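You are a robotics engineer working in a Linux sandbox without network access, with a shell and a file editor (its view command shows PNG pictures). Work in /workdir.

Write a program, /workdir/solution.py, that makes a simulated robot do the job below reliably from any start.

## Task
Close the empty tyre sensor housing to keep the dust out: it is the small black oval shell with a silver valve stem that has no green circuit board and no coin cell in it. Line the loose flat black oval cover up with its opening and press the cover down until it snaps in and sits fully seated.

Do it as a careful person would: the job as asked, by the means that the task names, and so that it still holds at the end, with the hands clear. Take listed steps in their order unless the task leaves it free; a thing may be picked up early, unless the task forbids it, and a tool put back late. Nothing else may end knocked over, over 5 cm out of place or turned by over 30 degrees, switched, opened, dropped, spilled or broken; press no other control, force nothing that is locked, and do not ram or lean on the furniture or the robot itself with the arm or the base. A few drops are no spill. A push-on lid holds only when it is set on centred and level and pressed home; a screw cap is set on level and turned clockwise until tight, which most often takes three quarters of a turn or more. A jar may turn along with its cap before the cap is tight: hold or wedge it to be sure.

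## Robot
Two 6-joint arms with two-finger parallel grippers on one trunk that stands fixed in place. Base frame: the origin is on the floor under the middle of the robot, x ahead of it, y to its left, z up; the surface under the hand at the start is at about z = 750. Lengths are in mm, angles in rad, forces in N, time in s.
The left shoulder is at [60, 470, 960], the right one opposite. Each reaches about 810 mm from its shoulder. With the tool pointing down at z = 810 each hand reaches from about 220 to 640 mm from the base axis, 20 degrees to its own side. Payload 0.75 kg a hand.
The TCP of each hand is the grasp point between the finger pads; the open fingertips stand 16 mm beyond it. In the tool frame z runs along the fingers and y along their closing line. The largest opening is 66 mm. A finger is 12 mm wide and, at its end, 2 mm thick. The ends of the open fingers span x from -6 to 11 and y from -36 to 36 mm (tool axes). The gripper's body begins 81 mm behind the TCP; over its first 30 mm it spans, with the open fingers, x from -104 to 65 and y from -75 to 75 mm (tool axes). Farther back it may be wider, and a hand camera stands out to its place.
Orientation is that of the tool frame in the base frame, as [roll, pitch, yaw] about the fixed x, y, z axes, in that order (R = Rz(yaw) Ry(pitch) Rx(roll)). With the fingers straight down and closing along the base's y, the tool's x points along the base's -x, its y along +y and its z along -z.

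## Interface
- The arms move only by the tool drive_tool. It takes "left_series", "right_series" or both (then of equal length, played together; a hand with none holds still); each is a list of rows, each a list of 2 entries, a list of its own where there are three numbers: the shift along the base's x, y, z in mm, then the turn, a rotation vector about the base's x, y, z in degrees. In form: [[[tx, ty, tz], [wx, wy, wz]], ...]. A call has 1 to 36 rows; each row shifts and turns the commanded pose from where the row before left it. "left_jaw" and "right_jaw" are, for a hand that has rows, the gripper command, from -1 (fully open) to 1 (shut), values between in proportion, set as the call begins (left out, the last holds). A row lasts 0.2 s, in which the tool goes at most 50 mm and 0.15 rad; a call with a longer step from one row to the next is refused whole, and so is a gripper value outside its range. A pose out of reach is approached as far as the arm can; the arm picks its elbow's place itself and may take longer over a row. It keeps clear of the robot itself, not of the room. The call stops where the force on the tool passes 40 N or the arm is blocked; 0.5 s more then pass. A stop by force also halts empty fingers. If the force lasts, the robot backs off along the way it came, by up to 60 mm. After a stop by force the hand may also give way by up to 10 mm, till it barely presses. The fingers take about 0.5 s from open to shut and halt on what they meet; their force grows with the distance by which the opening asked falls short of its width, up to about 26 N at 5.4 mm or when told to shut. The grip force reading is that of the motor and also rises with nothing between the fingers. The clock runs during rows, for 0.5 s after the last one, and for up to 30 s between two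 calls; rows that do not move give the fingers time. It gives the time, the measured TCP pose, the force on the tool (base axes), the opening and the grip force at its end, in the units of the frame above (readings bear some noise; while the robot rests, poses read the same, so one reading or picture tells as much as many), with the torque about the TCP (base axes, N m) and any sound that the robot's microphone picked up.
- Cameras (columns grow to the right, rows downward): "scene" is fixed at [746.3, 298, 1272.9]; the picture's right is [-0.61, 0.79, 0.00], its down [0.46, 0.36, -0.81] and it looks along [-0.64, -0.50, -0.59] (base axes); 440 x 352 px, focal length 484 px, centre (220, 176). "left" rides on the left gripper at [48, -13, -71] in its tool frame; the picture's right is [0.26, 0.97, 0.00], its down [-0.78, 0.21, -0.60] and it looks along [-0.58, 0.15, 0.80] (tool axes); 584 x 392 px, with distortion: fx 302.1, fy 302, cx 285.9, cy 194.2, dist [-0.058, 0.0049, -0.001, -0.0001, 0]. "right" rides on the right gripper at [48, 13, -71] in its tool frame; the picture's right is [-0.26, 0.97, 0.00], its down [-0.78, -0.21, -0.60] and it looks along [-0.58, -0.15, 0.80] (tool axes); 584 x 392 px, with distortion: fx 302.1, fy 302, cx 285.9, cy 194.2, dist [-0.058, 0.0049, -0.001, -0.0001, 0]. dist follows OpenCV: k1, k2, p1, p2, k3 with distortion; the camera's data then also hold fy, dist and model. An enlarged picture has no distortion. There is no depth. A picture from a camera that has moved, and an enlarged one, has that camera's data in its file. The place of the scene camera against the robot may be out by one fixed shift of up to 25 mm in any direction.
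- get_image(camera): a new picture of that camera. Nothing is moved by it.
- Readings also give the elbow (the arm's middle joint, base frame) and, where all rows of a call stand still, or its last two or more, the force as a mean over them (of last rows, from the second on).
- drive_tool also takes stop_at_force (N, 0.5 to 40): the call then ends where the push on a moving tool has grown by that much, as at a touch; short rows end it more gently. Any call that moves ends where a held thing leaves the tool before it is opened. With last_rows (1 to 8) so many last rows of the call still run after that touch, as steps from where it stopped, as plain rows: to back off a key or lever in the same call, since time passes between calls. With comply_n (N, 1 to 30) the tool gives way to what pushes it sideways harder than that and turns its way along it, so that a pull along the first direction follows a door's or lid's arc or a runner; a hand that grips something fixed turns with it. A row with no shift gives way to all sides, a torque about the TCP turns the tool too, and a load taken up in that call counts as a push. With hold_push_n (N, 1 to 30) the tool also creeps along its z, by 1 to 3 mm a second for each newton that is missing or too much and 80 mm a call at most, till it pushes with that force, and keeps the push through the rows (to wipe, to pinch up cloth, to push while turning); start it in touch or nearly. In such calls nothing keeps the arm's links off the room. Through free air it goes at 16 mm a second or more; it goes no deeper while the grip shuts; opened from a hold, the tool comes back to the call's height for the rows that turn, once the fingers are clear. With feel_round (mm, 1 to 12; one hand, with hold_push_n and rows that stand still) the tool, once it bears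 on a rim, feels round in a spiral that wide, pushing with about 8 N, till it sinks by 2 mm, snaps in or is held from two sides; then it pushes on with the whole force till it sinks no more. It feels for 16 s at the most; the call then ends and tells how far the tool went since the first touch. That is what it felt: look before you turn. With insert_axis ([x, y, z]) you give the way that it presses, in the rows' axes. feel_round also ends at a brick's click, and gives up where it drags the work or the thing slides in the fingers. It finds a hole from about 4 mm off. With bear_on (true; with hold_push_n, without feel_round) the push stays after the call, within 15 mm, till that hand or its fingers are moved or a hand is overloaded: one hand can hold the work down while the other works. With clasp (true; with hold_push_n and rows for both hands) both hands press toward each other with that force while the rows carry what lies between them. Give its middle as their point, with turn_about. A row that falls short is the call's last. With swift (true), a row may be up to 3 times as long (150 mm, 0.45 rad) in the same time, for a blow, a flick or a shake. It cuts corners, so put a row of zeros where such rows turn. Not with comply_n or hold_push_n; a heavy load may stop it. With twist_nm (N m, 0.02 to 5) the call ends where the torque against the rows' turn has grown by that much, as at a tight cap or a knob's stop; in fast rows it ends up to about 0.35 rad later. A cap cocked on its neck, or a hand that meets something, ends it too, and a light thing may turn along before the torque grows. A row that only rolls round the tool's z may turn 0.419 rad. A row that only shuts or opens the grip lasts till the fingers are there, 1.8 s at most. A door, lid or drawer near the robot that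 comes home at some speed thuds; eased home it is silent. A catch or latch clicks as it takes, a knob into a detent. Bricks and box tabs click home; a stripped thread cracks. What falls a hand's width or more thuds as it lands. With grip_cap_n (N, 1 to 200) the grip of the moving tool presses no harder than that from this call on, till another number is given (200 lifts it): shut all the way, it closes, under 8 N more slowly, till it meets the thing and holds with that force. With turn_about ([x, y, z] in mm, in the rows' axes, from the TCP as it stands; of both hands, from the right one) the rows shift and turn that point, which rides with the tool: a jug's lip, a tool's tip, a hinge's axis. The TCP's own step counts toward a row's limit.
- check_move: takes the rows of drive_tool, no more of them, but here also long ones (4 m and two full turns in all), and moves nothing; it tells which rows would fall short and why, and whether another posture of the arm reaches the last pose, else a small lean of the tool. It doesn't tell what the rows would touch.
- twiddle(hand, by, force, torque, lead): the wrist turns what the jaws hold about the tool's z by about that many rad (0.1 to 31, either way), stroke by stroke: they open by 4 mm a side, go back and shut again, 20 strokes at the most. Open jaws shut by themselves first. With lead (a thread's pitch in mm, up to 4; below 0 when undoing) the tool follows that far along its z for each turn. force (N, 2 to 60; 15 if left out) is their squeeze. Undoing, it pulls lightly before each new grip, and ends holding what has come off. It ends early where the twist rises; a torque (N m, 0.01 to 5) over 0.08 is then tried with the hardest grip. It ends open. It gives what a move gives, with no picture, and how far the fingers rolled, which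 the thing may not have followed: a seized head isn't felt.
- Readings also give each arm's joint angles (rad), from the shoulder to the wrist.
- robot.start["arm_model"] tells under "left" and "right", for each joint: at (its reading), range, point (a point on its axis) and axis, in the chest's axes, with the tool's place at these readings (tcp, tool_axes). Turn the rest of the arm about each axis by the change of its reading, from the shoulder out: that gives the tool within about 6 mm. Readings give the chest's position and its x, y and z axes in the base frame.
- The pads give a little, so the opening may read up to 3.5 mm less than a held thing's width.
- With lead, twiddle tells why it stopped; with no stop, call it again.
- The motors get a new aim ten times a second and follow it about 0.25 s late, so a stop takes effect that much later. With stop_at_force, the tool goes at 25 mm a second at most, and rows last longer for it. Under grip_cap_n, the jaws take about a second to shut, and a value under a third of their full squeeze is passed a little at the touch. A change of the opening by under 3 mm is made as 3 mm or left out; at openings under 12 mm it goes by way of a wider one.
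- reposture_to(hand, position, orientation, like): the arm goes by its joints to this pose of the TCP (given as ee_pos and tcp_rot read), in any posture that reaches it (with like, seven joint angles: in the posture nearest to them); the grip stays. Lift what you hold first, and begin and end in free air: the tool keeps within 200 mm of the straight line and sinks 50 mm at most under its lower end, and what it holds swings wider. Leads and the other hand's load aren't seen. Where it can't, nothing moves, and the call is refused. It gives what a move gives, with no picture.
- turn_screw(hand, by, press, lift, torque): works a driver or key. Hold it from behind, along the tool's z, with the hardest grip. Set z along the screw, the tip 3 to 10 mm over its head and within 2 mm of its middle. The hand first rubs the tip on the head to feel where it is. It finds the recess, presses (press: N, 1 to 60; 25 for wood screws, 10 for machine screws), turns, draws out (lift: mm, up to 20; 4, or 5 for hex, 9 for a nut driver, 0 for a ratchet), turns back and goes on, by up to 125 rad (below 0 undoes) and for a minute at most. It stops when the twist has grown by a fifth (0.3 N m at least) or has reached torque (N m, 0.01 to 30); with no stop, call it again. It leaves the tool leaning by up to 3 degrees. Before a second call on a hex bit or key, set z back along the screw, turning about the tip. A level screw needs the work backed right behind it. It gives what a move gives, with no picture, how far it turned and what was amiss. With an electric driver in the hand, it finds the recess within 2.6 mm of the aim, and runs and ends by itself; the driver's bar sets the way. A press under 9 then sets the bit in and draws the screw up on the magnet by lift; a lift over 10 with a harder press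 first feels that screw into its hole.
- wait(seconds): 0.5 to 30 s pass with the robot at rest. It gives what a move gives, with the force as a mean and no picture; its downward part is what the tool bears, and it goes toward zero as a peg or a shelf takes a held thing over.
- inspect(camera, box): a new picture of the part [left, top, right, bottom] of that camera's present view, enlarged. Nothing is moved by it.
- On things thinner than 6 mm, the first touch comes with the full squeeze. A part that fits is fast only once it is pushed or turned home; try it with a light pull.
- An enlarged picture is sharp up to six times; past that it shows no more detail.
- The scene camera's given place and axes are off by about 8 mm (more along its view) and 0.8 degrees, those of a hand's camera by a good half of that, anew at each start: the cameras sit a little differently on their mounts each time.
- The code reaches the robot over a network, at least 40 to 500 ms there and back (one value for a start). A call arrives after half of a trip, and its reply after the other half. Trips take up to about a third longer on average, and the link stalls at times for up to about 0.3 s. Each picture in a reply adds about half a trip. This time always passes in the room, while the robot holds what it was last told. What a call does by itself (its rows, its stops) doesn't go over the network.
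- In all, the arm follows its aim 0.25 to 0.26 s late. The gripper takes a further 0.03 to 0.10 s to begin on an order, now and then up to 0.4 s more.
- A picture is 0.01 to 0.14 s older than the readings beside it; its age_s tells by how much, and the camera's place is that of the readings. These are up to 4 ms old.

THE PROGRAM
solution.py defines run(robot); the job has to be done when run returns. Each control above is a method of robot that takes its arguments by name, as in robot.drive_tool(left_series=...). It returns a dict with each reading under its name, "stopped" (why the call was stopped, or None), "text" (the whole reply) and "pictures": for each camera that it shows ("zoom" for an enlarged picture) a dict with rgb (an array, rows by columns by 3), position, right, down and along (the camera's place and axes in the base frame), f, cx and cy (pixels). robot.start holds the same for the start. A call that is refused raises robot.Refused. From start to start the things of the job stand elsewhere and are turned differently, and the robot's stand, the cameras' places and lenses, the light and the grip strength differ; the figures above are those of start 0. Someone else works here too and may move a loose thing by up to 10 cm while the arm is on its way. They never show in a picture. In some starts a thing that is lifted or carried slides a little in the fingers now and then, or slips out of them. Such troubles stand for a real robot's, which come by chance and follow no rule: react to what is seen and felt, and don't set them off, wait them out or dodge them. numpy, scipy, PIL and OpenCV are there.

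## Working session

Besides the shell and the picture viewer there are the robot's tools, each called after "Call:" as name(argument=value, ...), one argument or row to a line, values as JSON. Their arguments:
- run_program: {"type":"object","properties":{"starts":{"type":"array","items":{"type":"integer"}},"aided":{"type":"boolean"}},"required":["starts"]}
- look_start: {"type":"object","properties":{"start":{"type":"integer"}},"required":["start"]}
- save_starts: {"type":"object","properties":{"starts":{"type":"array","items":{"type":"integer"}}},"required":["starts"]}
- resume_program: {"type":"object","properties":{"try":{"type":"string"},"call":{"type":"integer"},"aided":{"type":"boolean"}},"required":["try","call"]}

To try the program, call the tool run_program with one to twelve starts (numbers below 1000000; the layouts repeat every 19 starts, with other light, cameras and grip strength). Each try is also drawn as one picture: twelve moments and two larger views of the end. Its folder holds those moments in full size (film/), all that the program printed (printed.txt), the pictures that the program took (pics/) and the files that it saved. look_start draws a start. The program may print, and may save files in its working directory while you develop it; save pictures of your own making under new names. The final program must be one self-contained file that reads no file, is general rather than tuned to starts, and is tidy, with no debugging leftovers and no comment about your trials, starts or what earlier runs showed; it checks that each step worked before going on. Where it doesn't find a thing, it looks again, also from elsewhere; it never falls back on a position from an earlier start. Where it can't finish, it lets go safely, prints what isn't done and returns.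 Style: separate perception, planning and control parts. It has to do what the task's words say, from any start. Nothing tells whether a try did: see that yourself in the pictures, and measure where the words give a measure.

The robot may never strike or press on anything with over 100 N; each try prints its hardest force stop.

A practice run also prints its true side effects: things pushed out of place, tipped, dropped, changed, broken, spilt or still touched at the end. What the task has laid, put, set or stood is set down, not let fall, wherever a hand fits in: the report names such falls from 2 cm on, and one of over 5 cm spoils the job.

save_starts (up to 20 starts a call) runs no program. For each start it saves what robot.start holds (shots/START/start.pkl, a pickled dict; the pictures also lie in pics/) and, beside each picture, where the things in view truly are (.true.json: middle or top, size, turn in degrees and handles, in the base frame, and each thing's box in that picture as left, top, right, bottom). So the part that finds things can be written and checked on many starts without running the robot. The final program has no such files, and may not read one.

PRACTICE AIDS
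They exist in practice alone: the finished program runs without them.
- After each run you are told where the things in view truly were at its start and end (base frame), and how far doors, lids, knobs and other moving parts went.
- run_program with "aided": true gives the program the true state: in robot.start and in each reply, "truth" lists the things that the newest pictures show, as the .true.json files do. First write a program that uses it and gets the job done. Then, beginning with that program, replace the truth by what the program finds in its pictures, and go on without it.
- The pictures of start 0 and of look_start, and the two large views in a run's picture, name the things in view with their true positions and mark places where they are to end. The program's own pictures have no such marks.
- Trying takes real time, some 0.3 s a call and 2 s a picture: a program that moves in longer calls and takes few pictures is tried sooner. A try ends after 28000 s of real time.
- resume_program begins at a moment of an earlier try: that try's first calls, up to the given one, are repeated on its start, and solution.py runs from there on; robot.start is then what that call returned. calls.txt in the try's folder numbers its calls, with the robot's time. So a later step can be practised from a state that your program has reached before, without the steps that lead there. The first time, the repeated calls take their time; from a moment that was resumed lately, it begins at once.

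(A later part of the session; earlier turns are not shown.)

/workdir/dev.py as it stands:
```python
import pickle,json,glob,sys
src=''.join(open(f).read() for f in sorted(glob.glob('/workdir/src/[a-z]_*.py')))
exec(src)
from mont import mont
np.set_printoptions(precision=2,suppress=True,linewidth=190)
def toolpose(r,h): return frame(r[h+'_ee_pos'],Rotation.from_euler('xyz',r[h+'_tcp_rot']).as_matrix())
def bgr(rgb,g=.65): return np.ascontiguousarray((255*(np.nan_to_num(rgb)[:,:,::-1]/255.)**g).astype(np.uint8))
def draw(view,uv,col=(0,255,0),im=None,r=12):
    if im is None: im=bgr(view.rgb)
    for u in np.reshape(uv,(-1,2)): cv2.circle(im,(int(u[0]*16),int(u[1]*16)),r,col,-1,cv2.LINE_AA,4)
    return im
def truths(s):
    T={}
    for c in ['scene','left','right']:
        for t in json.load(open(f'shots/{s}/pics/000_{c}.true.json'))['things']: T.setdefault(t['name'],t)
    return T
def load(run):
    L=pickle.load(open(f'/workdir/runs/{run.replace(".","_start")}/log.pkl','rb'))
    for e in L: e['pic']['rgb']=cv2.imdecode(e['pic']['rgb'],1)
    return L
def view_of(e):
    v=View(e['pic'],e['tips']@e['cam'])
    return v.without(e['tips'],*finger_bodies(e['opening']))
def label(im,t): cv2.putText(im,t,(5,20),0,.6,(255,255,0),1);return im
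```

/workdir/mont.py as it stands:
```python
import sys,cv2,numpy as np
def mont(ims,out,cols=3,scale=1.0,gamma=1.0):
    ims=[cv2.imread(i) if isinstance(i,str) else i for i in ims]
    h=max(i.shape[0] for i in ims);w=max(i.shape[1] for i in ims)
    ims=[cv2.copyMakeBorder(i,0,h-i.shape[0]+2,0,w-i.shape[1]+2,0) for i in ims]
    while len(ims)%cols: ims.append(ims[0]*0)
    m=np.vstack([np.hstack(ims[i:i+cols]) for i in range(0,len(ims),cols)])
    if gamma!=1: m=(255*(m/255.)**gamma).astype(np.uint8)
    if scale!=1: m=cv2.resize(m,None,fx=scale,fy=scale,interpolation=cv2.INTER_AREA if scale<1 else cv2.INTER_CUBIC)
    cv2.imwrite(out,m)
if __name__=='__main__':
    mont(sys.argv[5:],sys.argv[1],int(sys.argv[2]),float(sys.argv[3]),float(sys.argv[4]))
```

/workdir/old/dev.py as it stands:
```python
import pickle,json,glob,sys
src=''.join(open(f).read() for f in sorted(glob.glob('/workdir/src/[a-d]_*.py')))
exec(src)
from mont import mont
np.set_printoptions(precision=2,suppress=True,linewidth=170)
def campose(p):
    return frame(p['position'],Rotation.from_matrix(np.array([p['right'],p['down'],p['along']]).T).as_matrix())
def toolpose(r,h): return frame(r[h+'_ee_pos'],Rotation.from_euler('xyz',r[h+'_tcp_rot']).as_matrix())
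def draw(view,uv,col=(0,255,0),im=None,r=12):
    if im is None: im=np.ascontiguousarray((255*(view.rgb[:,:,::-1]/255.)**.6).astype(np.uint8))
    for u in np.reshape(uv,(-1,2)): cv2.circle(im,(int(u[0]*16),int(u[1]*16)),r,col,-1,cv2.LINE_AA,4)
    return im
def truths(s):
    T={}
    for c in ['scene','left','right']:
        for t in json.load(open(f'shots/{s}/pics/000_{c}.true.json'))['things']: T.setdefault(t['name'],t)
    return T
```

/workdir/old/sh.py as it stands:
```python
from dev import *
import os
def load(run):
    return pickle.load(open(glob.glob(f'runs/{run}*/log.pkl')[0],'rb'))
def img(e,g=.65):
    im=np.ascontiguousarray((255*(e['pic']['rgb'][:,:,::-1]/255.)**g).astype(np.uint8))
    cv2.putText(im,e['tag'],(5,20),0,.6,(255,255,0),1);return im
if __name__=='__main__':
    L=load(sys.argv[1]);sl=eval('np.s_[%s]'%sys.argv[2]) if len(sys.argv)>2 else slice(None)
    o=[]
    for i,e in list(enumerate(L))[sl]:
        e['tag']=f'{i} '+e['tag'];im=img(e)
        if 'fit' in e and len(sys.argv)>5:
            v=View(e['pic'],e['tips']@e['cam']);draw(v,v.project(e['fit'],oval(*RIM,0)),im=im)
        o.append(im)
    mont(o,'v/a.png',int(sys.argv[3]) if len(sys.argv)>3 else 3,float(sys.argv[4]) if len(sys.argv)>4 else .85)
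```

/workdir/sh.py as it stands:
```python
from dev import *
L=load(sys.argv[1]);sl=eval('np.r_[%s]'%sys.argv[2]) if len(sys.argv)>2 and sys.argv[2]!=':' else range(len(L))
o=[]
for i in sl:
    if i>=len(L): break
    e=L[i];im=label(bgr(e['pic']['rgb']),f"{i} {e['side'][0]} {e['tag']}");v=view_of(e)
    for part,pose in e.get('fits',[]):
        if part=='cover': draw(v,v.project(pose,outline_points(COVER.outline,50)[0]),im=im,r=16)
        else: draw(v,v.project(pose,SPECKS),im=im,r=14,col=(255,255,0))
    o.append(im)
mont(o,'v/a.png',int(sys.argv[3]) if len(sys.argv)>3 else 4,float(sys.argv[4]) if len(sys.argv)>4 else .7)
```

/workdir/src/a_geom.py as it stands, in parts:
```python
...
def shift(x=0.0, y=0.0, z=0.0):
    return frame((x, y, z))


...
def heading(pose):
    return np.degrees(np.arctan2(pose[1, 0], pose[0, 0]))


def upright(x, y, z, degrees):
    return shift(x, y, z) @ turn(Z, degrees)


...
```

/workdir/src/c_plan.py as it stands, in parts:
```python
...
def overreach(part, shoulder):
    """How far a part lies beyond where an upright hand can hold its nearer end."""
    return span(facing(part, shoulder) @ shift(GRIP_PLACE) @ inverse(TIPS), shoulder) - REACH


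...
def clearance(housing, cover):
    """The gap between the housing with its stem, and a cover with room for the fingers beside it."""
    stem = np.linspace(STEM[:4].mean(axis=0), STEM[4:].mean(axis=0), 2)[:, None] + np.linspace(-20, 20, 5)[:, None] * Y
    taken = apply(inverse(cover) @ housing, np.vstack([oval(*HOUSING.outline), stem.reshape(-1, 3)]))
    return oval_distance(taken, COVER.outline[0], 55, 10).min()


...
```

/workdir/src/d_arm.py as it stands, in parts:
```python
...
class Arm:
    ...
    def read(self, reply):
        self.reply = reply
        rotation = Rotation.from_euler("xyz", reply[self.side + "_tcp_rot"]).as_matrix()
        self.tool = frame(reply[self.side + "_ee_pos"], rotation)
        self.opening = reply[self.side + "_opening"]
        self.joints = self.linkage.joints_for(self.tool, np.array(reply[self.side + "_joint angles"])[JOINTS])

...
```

```bash
cd /workdir; cat > lg.sh <<'E'
#!/bin/bash
# compact log
grep -vE "press_harder|withdraw|slid |truth r cover|^    travel" runs/${1/./_start}/dbg.txt | sed -E 's/np.float64//g; s/([0-9]\.[0-9]{2})[0-9]+/\1/g; s/ +/ /g' | cut -c1-${2:-170}
E
chmod +x lg.sh; ./lg.sh 040.11 | grep -v "cove " | head -70; for s in 2 7 12 13 15; do echo == $s; ./lg.sh 040.$s | grep -E "truth housing|misal|INSP|SETB|settle" | tr '\n' ';' | cut -c1-1300; echo; done
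```

```text
 truth housing [523.0, -104.0, 763.0] 123.0 0 [750.0, 776.0]
[1] c9 l scan<survey hous 12/87 rel [-151.72 14.52 -226.09 0.29 0.84 -84.42] abs [403. 95.2 752. ] 95.5 [-0. 0.8]
[2] c10 l scan<survey hous 15/87 rel [-373.77 -82.3 -204.09 2.78 1.85 68.19] abs [625.3 191.7 772.8] -111.9 [ 2.9 -0.2]
[3] c11 l scan<survey hous 10/87 rel [-151.46 3.09 -218.55 0.05 0.98 -87.34] abs [402.8 106.6 759.5] 92.6 [-0.3 0.7]
[4] c12 l scan<survey hous 7/58 rel [-113.76 105.92 -230.71 1.75 2.61 7.59] abs [364.9 3.9 747.6] -172.5 [1.9 2.2]
[5] c13 l scan<survey hous 9/87 rel [-149.89 44.68 -217.87 -2.78 -5.25 69.49] abs [401.1 65.1 760.2] -110.4 [-5.2 -2.7]
[7] c17 r scan<survey hous 62/87 rel [-278.84 -23.97 -225.28 -2.94 -1.12 125.98] abs [527.1 -85.3 749.6] -53.8 [-2.2 1.7]
[8] c19 r overlook<draw_near hous 77/87 rel [-29.12 -12.97 -86.77 -12.78 0.75 -0.11] abs [537.8 -98. 759.3] -54.1 [-1.3 0.2]
[9] c21 r draw_nearer hous 77/87 rel [ -0.45 7.11 -53.43 -12.33 -0.94 -0.31] abs [540.3 -95.8 759.8] -54.4 [-0. -0.2]
[10] c23 r draw_nearer hous 74/87 rel [ -0.12 1.12 -24.29 -12.82 -0.67 0.01] abs [540.5 -96.2 759.7] -54.4 [ 0. -0.2]
 grip 0 -> 0.0 [0.93 1.62 0.03]
 settle 30 [ 0.51 0.45 1.22 -0.08 0.17 -0. ]
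 truth housing [524.0, -103.0, 763.0] 123.0 0 [750.0, 776.0]
 touch moved [ 1.01 1.31 -7.7 0.03 -0.05 -0. ] z 752.32 [-11.22, -9.15, 7.8]
 truth housing [486.0, -133.0, 763.0] 124.0 0 [750.0, 776.0]
 touch moved [-37.53 -29.78 -0.2 1.09 -1.33 0.22] z 752.11 [15.11, 11.38, 9.95]
 truth housing [484.0, -134.0, 763.0] 124.0 0 [750.0, 776.0]
 grip 40 -> 40.0 [-0.08 -0.13 -0.19]
[11] c38 r draw_nearer hous 76/87 rel [ 0.09 0.09 -24.69 -14.06 -0.55 0.12] abs [ 501.5 -126.5 759.3] -54.2 [ 0.1 -0.1]
 settle 52 [-0.45 -0.35 0.32 0.19 0.2 -0.14]
 touch moved [ 0.44 -0.32 -7.6 -0.07 -0.11 -0.11] z 750.59 [-1.33, 1.13, 8.78]
 grip 0 -> 27.6 [-0.86 -0.31 -0.31]
 grip 0 -> 26.9 [ 0.03 -0.1 0. ]
 touch moved [ 0.34 -0.33 -11.01 -0.12 -0.12 -0.11] z 751.69 [-0.74, 1.18, 8.32]
 grip 40 -> 39.7 [2.96 0.46 0.09]
[19] c77 r overlook hous 61/87 rel [-49.14 -3.49 -96.54 -1.06 0.75 0.7 ] abs [ 496.1 -127.7 760.4] -53.3 [-1.3 1. ]
 settle 88 [-0.16 0.07 -0.66 -0.33 0.32 -0.11]
 touch moved [ 0.3 0.13 -8.71 0.11 0.01 0. ] z 752.52 [0.01, 0.09, 8.59]
 grip 0 -> 27.7 [-3.36 0.08 -0.06]
 grip 0 -> 27.2 [ 0.32 0.46 -0.12]
[26] c102 r line_up hous 38/46 rel [ 14. 2.41 -29.25 -0.09 0.82 -3.52] abs [ 500.9 -125.6 760.5] -53.6 [0.1 0.5]
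[28] c105 r line_up hous 37/40 rel [ 9.92 0.12 -21.29 0.37 -0.09 -3.35] abs [ 500.7 -125.8 760.6] -53.5 [ 0.4 -0.1]
[29] c107 r watch<descend<line hous ncc 0.39/0.27 d [-0.02 -0.54] rel [ -7.05 1.53 -14.2 0.26 0.15 -3.8 ] abs [ 500.1 -126.1 760.6] -53.5 [0. 0.]
[30] c109 r watch<descend<line hous ncc 0.42/0.25 d [-0.25 -0.36] rel [-18.11 0.15 -12.28 -0.15 0.13 -3.68] abs [ 499.6 -126.1 760.6] -53.5 [0. 0.]
rim lost 0.31
SETBACK the housing is not where it was
 truth housing [471.0, -133.0, 763.0] 103.0 0 [750.0, 776.0]
 touch moved [ 0.3 0.63 -15.71 0.12 -0.05 -0.11] z 751.53 [0.52, 0.22, 7.08]
 grip 40 -> 39.8 [ 3.36 -0.08 0.26]
[34] c132 l scan<survey hous 14/87 rel [-396.41 -77.39 -223.64 -2.73 -4.26 -154.23] abs [644.3 188.3 754.1] 25.3 [ 2.9 -2.4]
[34] no cover [0.26]
[35] c133 l scan<survey hous 7/71 rel [-112.9 -139.83 -237.81 2.37 1.65 -6.34] abs [361.1 252.3 741.6] 173.4 [2.1 1.5]
[35] no cover [0.0, 0.0]
[36] c134 l scan<survey hous 6/51 rel [-100.61 101.17 -212.82 -5.81 -1.79 173.17] abs [347.6 11.3 765.7] -7.1 [-1.2 4.1]
[36] no cover [0.0, 0.0]
[38] c138 r scan<survey hous 66/87 rel [-224.71 10.8 -228.5 -3.24 -2.1 106.12] abs [ 478.1 -122.9 751.6] -73.8 [-2.8 1. ]
[40] c141 r overlook hous 81/87 rel [-32.4 5.91 -90.97 -1.71 0.08 -0.04] abs [ 485.7 -132.3 760.3] -74.1 [-1.8 0.2]
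 settle 153 [-0.3 -0.64 -0.7 -0.17 0.52 0.05]
 touch moved [ 0.3 0. -8. 0. 0. 0. ] z 751.67 [0.73, -0.52, 8.79]
 grip 0 -> 27.8 [-2.44 1.04 0.12]
 grip 0 -> 27.1 [-0.13 0.2 0. ]
[47] c167 r line_up hous 40/45 rel [ 15.67 1.67 -28.34 -1.43 1.69 -1.88] abs [ 490.1 -131. 760.4] -74.3 [-0.7 0.6]
[49] c170 r line_up hous 30/37 rel [ 10.4 -0.79 -21.49 -1.08 1.1 -1.96] abs [ 490.2 -131.5 760.6] -74.3 [-0.4 0.1]
[50] c172 r watch<descend<line hous ncc 0.51/0.20 d [-0.01 -0.73] rel [ -7.79 1.32 -10.14 -0. 1.48 -2.34] abs [ 489.7 -131.7 760.6] -74.3 [0. 0.]
[51] c174 r watch<descend<line hous ncc 0.41/0.32 d [-0.06 -0.23] rel [-15.69 0.34 -9.03 -0.28 0.96 -2.36] abs [ 489.4 -131.7 760.6] -74.3 [0. 0.]
[52] c184 r watch<descend<line hous ncc 0.34/0.21 d [-0.26 -0.22] rel [-18.33 1.14 -6.78 -0.22 1. -1.84] abs [ 489.2 -131.5 760.6] -74.3 [0. 0.]
 misalignment 8 ((0.28), (0.41)) 5.50
 grip 34 -> 34.0 [ 0.36 -0. 0.71]
[53] c187 r inspect hous ncc 0.56/0.56 d [3.23 3.34] rel [-15.1 4.12 -7.54 -0.28 1.07 -2.24] abs [ 493.2 -133.7 760.6] -74.3 [0. 0.]
 INSPECT [ 0.18 -0.17 2.7 0.36 -0.29 -0.23] 0.77
 settle 194 [ 0.48 0.01 1.7 -0.04 0.19 0.02]
 truth housing [472.0, -132.0, 763.0] 103.0 0 [750.0, 776.0]
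 touch moved [ 1.2 1.06 -2.32 0.22 -0.36 0. ] z 764.62 [-1.17, -1.01, 8.38]
 call 200 drive_tool ['heard: snap'] None
 truth housing [476.0, -139.0, 763.0] 113.0 1 [749.0, 776.0]
 truth housing [476.0, -138.0, 763.0] 113.0 0 [750.0, 776.0]
rim lost 0.30
 INSPECT [ 3.68 1.79 1.5 0.39 -0.02 2.85] 0.41
== 2
 truth housing [418.0, -16.0, 763.0] -87.0 0 [750.0, 776.0]; settle 29 [-0.29 0.71 -1.05 -0.21 -0.03 0.13]; settle 66 [ 0.11 -0.44 -0.97 0.07 -0.04 0.1 ]; misalignment 3 ((0.85), (0.41)) 6.37; misalignment 6 ((0.65), (0.32)) 6.38; INSPECT [-0.33 -0.3 2.7 -0.03 -0.16 -0.57] 0.65; settle 107 [ 0.05 -0.86 -1.64 -0.48 0.28 -0.11]; truth housing [419.0, -15.0, 763.0] -87.0 0 [750.0, 776.0]; truth housing [418.0, -15.0, 763.0] -87.0 0 [750.0, 776.0]; truth housing [418.0, -16.0, 763.0] -87.0 0 [750.0, 776.0]; INSPECT [-0.29 -0.29 1.6 -0.26 0.07 -1.31] 0.53;

== 7
 truth housing [482.0, -4.0, 763.0] 31.0 0 [750.0, 776.0]; settle 28 [-0.12 0.06 -2.04 -0.07 0.09 -0.24]; truth housing [486.0, 1.0, 763.0] 32.0 0 [750.0, 776.0]; truth housing [450.0, -30.0, 763.0] 33.0 0 [750.0, 776.0]; truth housing [448.0, -31.0, 763.0] 33.0 0 [750.0, 776.0]; settle 52 [ 0.43 -0.47 1.11 0.38 0.26 -0.22]; settle 87 [-0.74 -0.24 -1.06 -0.28 0.16 0. ];SETBACK the cover keeps sliding in the fingers; settle 163 [-0.18 0.15 -0.73 -0.31 0.37 0.46]; misalignment 3 ((0.51), (0.46)) 6.41; INSPECT [ 0.08 0.18 2.61 -0.01 -0.49 0.79] 0.79; settle 199 [-0.14 0.84 -0.06 -0.06 0.05 0.38]; truth housing [449.0, -31.0, 763.0] 33.0 0 [750.0, 776.0]; INSPECT [-0.12 -2.28 1.43 0.32 -0.06 2.35] 0.74;

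== 12
 truth housing [462.0, 0.0, 763.0] -20.0 0 [750.0, 776.0]; settle 29 [-1.39 -0.56 -1.79 -0.42 0.33 -0.1 ]; truth housing [465.0, 4.0, 763.0] -20.0 0 [750.0, 776.0]; truth housing [441.0, -23.0, 763.0] -20.0 0 [750.0, 776.0]; truth housing [440.0, -24.0, 763.0] -20.0 0 [750.0, 776.0]; settle 50 [-0.24 0.75 -0.59 0.65 0.47 0.12];SETBACK the left arm stopped in row 3 (left hand): the held thing left the tool; the commanded pose is now the measured one; settle 82 [ 0.52 -0.44 -1.13 -0.19 -0.27 0.03]; settle 119 [ 0.71 -0.3 0.52 -0.27 0.22 -0.02]; misalignment 4 ((0.72), (0.38)) 5.71; INSPECT [-0.8 -0.22 2.59 0.11 -0.07 0.26] 0.86; settle 158 [-0.41 0.13 0.2 -0.53 0.53 -0.02]; truth housing [440.0, -23.0, 763.0] -20.0 0 [750.0, 776.0]; truth housing [441.0, -23.0, 763.0] -20.0 0 [750.0, 776.0]; truth housing [440.0, -23.0, 763.0] -20.0 0 [750.0, 776.0]; truth housing [441.0, -23.0, 763.0] -20.0 0 [750.0, 776.0]; INSPECT [-1.15 -0.85 1.35 0.06 -0.53 0.6 ] 0.73;

== 13
 truth housing [458.0, 34.0, 763.0] 42.0 0 [750.0, 776.0]; settle 20 [ 0.94 -0.14 -2.04 0.09 0.17 -0.29]; truth housing [459.0, 33.0, 763.0] 42.0 0 [750.0, 776.0]; truth housing [428.0, 67.0, 763.0] 43.0 0 [750.0, 776.0]; truth housing [425.0, 70.0, 763.0] 43.0 0 [750.0, 776.0]; settle 41 [-0.21 0.73 -1.38 0.35 0.09 -0.27]; misalignment 6 ((0.70), (0.41)) 5.96; INSPECT [-0.22 0.09 2.78 0.2 0.72 -0.49] 0.80; settle 79 [-0.15 0.34 -1.04 0.28 0.26 0.17]; truth housing [426.0, 69.0, 763.0] 43.0 0 [750.0, 776.0]; INSPECT [-0.04 -1.51 1.6 0.27 0.14 -0.01] 0.78;

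== 15
 truth housing [512.0, -93.0, 763.0] -15.0 0 [750.0, 776.0]; settle 33 [ 0.66 -0.39 -0.06 0.08 0.19 -0.05]; settle 70 [-0.57 0.09 -1.47 0.11 -0.02 0.27]; misalignment 5 ((0.70), (0.13)) 6.70; INSPECT [0.14 0.02 2.63 0.04 0.28 0.95] 0.81; settle 106 [-0.55 -0.05 -1.13 -0.09 0.44 0.19]; truth housing [513.0, -92.0, 763.0] -15.0 0 [750.0, 776.0]; INSPECT [-0.94 -0.76 1.48 -0.2 -0.06 0.41] 0.83;
```

```bash
cd /workdir; grep -n -A14 "rim lost 0.31" runs/040_start11/dbg.txt | cut -c1-170; echo; grep -A40 "INSPECT" runs/040_start11/dbg.txt | cut -c1-170 | head -36; echo; grep -B42 SETBACK runs/040_start7/dbg.txt | grep -E "slid|cove|travel"| cut -c1-170
```

```text
105:rim lost 0.3187762
106-SETBACK the housing is not where it was
107-    withdraw 19 [-0.63 -0.55 11.62 -0.53  0.45 -0.  ]
108-      truth housing [471.0, -133.0, 763.0] 103.0 0 [750.0, 776.0]
109-    travel r [ 395. -120.  786.] -50 err [-0.1 -0.1 -5.3 -0.4  0.2  0.2]
110-    travel r [ 395. -120.  786.] -86 err [-0.2  1.4  1.1  0.1  0.1 -0.1]
111-      truth r cover [395.0, -94.0, 787.0] -92.0 0 [785.0, 789.0]
112-[32] c120 r measure_hold<put_d cove 0.97 rel [-20.     1.32   1.05   0.45   0.56  -3.16] abs [394.7 -98.2 788.2] -89.7 [0.4 0.6]
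113-    travel r [ 395. -120.  766.] -87 err [ 1.1 -0.4  4.3  0.4 -0.3 -0.1]
114-    travel r [ 396. -120.  767.] -87 err [-0.1 -0.5  0.3 -0.1 -0.  -0. ]
115-    touch moved [  0.3    0.63 -15.71   0.12  -0.05  -0.11] z 751.53 [0.52, 0.22, 7.08]
116-    grip 40 -> 39.8 [ 3.36 -0.08  0.26]
117-    withdraw 36 [-0.07 -0.68 30.59  0.06 -0.11  0.  ]
118-    travel r [ 399. -121.  860.] -87 err [ 2.2  2.4 -3.4 -0.1  0.2  0.1]
119-    travel r [ 250. -380.  950.] 180 err [-0.9  0.4  2.4  0.6 -1.3 -0. ]

   INSPECT [ 0.18 -0.17  2.7   0.36 -0.29 -0.23] 0.775
    travel r [ 494. -149.  778.] -72 err [ 1.8  1.3  2.1  0.5 -0.6  0. ]
    travel r [ 489. -131.  779.] -74 err [-1.2 -0.2  5.   0.1 -0.1  0.4]
    travel r [ 489. -131.  775.] -74 err [-0.1  0.3  0.7 -0.1  0.1 -0.2]
    settle 194 [ 0.48  0.01  1.7  -0.04  0.19  0.02]
    travel r [ 489. -132.  768.] -74 err [-0.7 -0.5 -1.  -0.1  0.2 -0. ]
      truth housing [472.0, -132.0, 763.0] 103.0 0 [750.0, 776.0]
    touch moved [ 1.2   1.06 -2.32  0.22 -0.36  0.  ] z 764.62 [-1.17, -1.01, 8.38]
    press_harder 3 moved [ 0.13  0.11 -0.1   0.03 -0.11 -0.  ] z 764.52 [-11.7, -9.2, 11.0]
    press_harder 3 moved [ 0.01 -0.03 -0.09 -0.11 -0.03 -0.  ] z 764.43 [5.1, 4.2, 14.7]
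    press_harder 3 moved [ 0.03  0.01 -0.2   0.03 -0.11  0.  ] z 764.23 [-3.0, -2.8, 17.4]
   call 200 drive_tool ['heard: snap'] None
    press_harder 3 moved [-0.34 -0.08 -0.71  0.08  0.14  0.  ] z 763.52 [-7.7, -6.7, 18.8]
    press_harder 3 moved [0. 0. 0. 0. 0. 0.] z 763.52 [-5.6, -4.5, 22.6]
    press_harder -15 moved [-0.02 -0.01  0.2  -0.04  0.11  0.11] z 763.72 [-14.7, -11.6, 6.5]
    withdraw 15 [ 0.46 -0.28  9.4   0.06 -0.22 -0.  ]
      truth housing [476.0, -139.0, 763.0] 113.0 1 [749.0, 776.0]
    travel r [ 494. -149.  773.] -74 err [-2.1 -1.7 -4.8 -0.4  0.5 -0.6]
      truth housing [476.0, -138.0, 763.0] 113.0 0 [750.0, 776.0]
      truth r cover [494.0, -131.0, 761.0] -67.0 0 [759.0, 762.0]
[54] c206 r inspect cove 0.41 rel [-15.99   4.21  -5.62   1.01   0.24   3.45] abs [ 491.9 -134.6  762.1] -71.5 [ 0.4 -0. ]
rim lost 0.3048216
   INSPECT [ 3.68  1.79  1.5   0.39 -0.02  2.85] 0.4125
    travel r [ 492. -151.  860.] -75 err [ 1.   1.1 -0.8 -0.2 -0.1  0.1]
    travel r [ 250. -380.  950.] 180 err [ 0.9  0.8  5.7  0.8 -2.1  0.2]

    travel r [466. -48. 782.] -148 err [-1.5 -0.9 -3.4 -0.1  0.2 -0.2]
      truth r cover [481.0, -34.0, 780.0] -148.0 8 [774.0, 787.0]
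[27] c103 r line_up cove 0.95 rel [-21.14   0.4    2.11  -0.06  -0.9   -0.73] abs [482.3 -38.8 783.6] -149.2 [-2.1  6.7]
   slid 0.11 0.9473684210526315
      truth r cover [481.0, -34.0, 781.0] -148.0 8 [775.0, 787.0]
    travel r [452. -56. 778.] -148 err [ 0.9  1.6  2.5  0.1 -0.3 -0.1]
      truth r cover [471.0, -40.0, 782.0] -147.0 4 [778.0, 786.0]
[29] c106 r watch<descend<line cove 0.66 rel [-20.33   0.51   1.9    0.02  -5.14  -2.49] abs [470.5 -44.1 784.2] -150.8 [-1.  -0.8]
   slid 2.29 0.6551724137931034
    travel r [442. -62. 782.] -148 err [-1.5 -0.1 -4.9 -0.2  0.2  0.2]
    travel r [466. -48. 782.] -149 err [ 1.8  1.4  2.7  0.3 -0.2 -0.4]
      truth r cover [484.0, -31.0, 787.0] -148.0 8 [780.0, 794.0]
[30] c109 r line_up cove 1.00 rel [-21.02   0.37   2.13  -0.07  -0.88  -0.76] abs [485.5 -35.9 790.1] -149.6 [-2.3  7.4]
   slid 0.12 1.0
    travel r [453. -56. 778.] -148 err [-3.6 -1.9 -3.2 -0.5  0.2  0.2]
      truth r cover [466.0, -44.0, 775.0] -147.0 3 [772.0, 779.0]
[32] c112 r watch<descend<line cove 0.75 rel [-20.49   0.48   1.91   0.22  -4.09  -2.27] abs [466.5 -47.5 778.1] -150.3 [-0.5 -0.5]
   slid 1.79 0.7543859649122807
    travel r [442. -62. 782.] -148 err [ 0.9 -0.2  0.6 -0.  -0.1  0.1]
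    travel r [466. -48. 782.] -148 err [-1.1 -3.9 -0.1 -0.2  0.8 -0.3]
      truth r cover [482.0, -37.0, 783.0] -148.0 8 [777.0, 789.0]
[33] c115 r line_up cove 0.97 rel [-21.     0.35   2.1   -0.02  -0.76  -0.82] abs [483.  -41.3 786.7] -149.6 [-2.3  6.5]
   slid 0.1 0.9672131147540983
    travel r [452. -56. 779.] -149 err [ 2.2  1.9  5.1  0.3 -0.6  0.1]
      truth r cover [472.0, -39.0, 785.0] -147.0 4 [781.0, 789.0]
[35] c118 r watch<descend<line cove 0.68 rel [-20.58   0.52   1.9    0.35  -3.07  -1.78] abs [471.9 -43.7 788.1] -150.2 [-0.6  1.6]
   slid 1.33 0.6779661016949152
    travel r [442. -62. 783.] -148 err [ 0.2 -0.2 -2.9  0.1 -0.1  0.1]
    travel r [466. -48. 783.] -149 err [-1.5  0.1 -0.8 -0.1  0.1 -0.2]
      truth r cover [481.0, -33.0, 784.0] -148.0 7 [778.0, 790.0]
[36] c121 r line_up cove 0.98 rel [-21.06   0.36   2.11  -0.05  -0.83  -0.77] abs [482.2 -37.2 787.6] -149.6 [-2.1  7. ]
   slid 0.13 0.9827586206896551
    travel r [452. -56. 778.] -148 err [-1.  -0.6 -2.2 -0.   0.1 -0.1]
      truth r cover [468.0, -42.0, 776.0] -147.0 4 [772.0, 780.0]
[38] c124 r watch<descend<line cove 0.76 rel [-20.32   0.51   1.92   0.24  -4.62  -2.4 ] abs [468.5 -46.4 779.3] -150.6 [-0.8 -0.7]
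   slid 2.1 0.7586206896551724
    travel r [442. -62. 782.] -148 err [ 0.7  1.7  2.  -0.1 -0.1  0.2]
SETBACK the cover keeps sliding in the fingers
```

```bash
cd /workdir; python3 sh.py 040.11 26,28:32,49:55 4 .7
```

```text
(no output)
```

View /workdir/v/a.png

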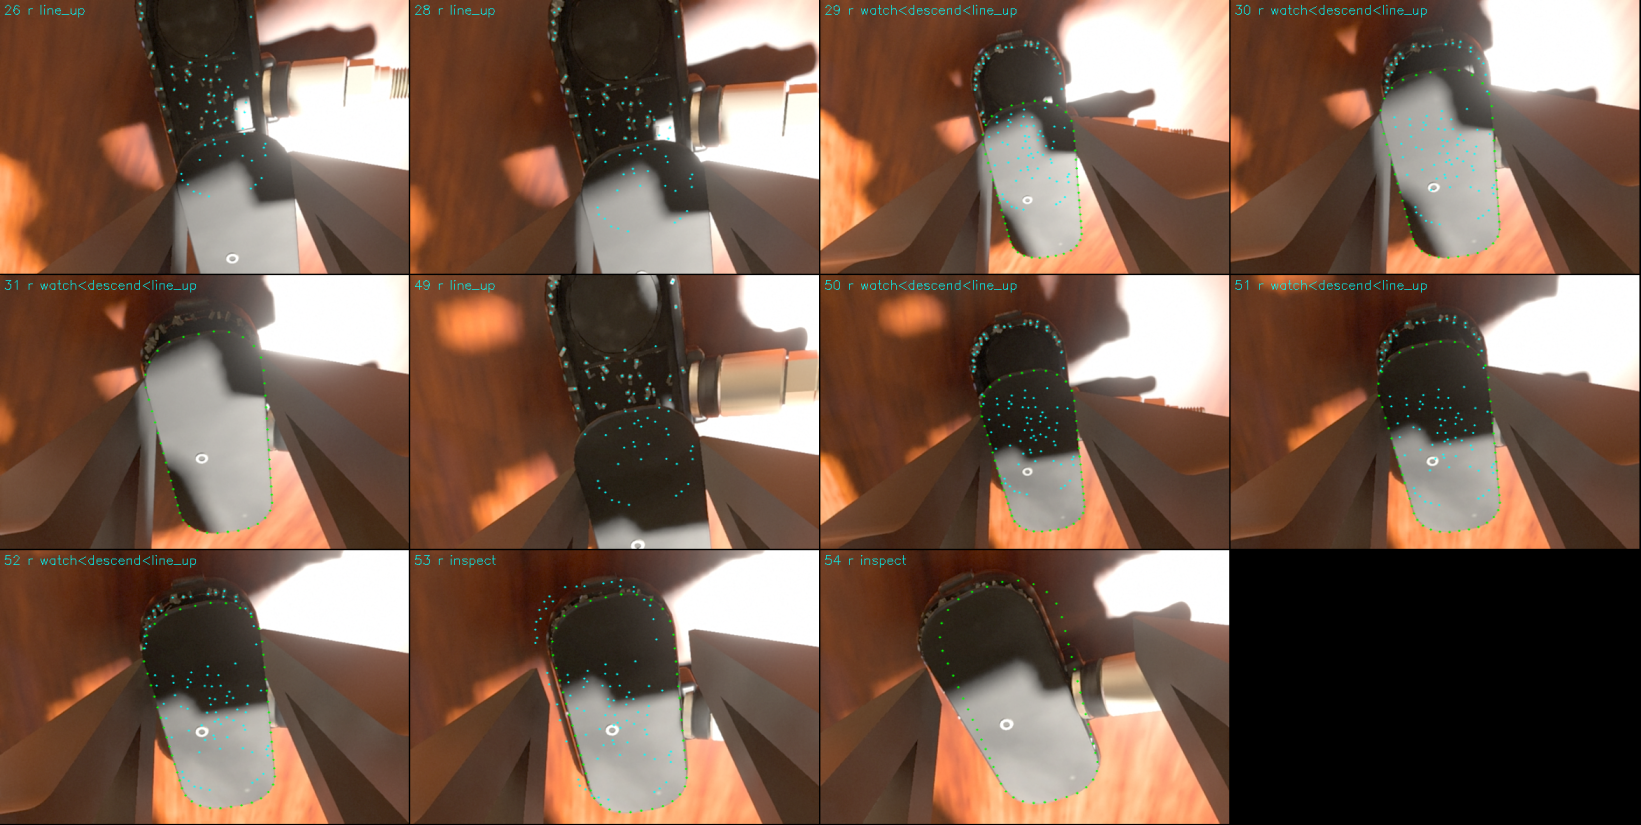

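```bash
cd /workdir; python3 sh.py 040.7 27,29,32 3 .9; cp v/a.png v/b.png; grep -B12 -A6 "SETBACK" runs/039_start1/dbg.txt | cut -c1-170; python3 - <<'E'
exec(open('dev.py').read())
import os
for s in range(19):
    try: T=truths(s)
    except Exception as e: print(s,'-');continue
    if 'empty sensor housing' not in T or 'sensor cover' not in T: print(s,'?');continue
    h,c=T['empty sensor housing'],T['sensor cover']
    H=upright(*h['centre'][:2],760.7,h['yaw']+180)@shift(0,19,0);C=upright(*c['centre'][:2],752.5,c['yaw'])
    print(s,H[:2,3].round(),round(heading(H)),C[:2,3],'clear',round(clearance(H,C)),'over',[round(overreach(H,shift(60,y,960))) for y in(470,-470)],[round(overreach(C,shift(60,y,960))) for y in(470,-470)])
E
```

```text
    travel r [342. -13. 762.] -88 err [ 0.5  2.4  1.1  0.1 -0.2  0. ]
    settle 53 [ 0.22 -0.53 -0.77  0.14  0.17  0.15]
[14] c54 r pick_up cove 1.0 rel [ -17.64    0.38   -8.62   -0.27   -0.89 -179.93] abs [341.1   5.6 752. ] 92.3 [ 0.4 -0. ]
    travel r [341. -12. 758.] -88 err [ 0.1 -0.1  1.6  0.1 -0.1  0. ]
    touch moved [-0.2  0.1 -9.6  0.   0.   0. ] z 749.61 [0.31, -0.51, 7.83]
[15] c57 r pick_up cove 0.99 rel [ -17.32    0.58    2.49   -0.05   -0.88 -179.97] abs [341.1   5.3 752.1] 92.3 [0.1 0. ]
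    grip 0 -> 27.7 [-3.83  0.38 -0.09]
    grip 0 -> 27.1 [0.12 0.95 0.08]
   call 63 reposture_to ['stopped (right hand): the held thing left the tool; the commanded pose is now the measured one'] stopped (right hand): the held thing left the t
    withdraw 28 [ 0.79  0.14 26.69  0.13 -0.29  0.12]
      truth r cover [333.0, 14.0, 751.0] -86.0 0 [750.0, 753.0]
[16] c64 r measure_hold<take< cove 0.00 rel [-15.82   0.     2.     0.     0.     0.  ] abs [337.6   5.3 778.3] -87.3 [0.6 0.2]
SETBACK the cover sits badly in the fingers
    withdraw 10 [-1.04 -0.58  5.63 -0.29  0.16  0.05]
    travel r [337. -11. 860.] -87 err [-1.6 -0.4 -3.4 -0.2  0.3 -0.2]
    travel r [ 250. -380.  950.] 180 err [ 3.1  1.9  6.2  0.7 -1.8  0.2]
    travel l [250. 110. 980.] 180 err [-0.6  1.1 -2.9  0.3  0.3 -0.1]
[18] c71 l scan<survey hous 5/81 rel [ -80.82  107.18 -205.93    1.97    4.47  -96.53] abs [329.    4.9 770.2] 83.3 [-1.5  3.6]
[18] c71 l scan<survey cove 0.96 rel [ -87.46  113.66 -223.07   -1.      4.41  -89.45] abs [335.6  -1.5 753. ] 90.4 [-3.2  1.9]
0 [ 407. -142.] -113 [450. 100.] clear 178 over [136, -94] [-31, 120]
1 [ 298. -110.] -128 [400. 150.] clear 209 over [60, -141] [-102, 136]
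2 [399. -17.] 93 [400. 100.] clear 51 over [22, -4] [-67, 93]
3 [385. -99.] -28 [400. 100.] clear 143 over [84, -70] [-67, 93]
4 [362. -91.] 78 [400. 100.] clear 126 over [68, -87] [-67, 93]
5 [333.   3.] -158 [450. 100.] clear 81 over [-21, -24] [-31, 120]
6 [383. -32.] -87 [400. 150.] clear 116 over [26, -26] [-102, 136]
7 [492. -20.] -149 [450. 100.] clear 37 over [91, 51] [-31, 120]
8 [ 358. -169.] -121 [400.  50.] clear 155 over [138, -149] [-30, 50]
9 [ 373. -102.] 9 [400. 150.] clear 202 over [88, -87] [-102, 136]
10 [316.  34.] 76 [400. 100.] clear 41 over [-63, -8] [-67, 93]
11 [539. -94.] -57 [400. 100.] clear 166 over [167, 48] [-67, 93]
12 [456. -18.] 160 [450. 100.] clear 31 over [57, 36] [-31, 120]
13 [471.  20.] -138 [400. 150.] clear 56 over [49, 66] [-102, 136]
14 [ 419. -103.] 13 [400. 100.] clear 153 over [112, -58] [-67, 93]
15 [ 507. -111.] 165 [400. 100.] clear 155 over [163, 6] [-67, 93]
16 [ 354. -142.] 59 [400.  50.] clear 129 over [112, -133] [-30, 50]
17 [462. -88.] -32 [450. 100.] clear 130 over [116, -8] [-31, 120]
18 [ 385. -145.] 39 [400. 100.] clear 185 over [133, -113] [-67, 93]
```

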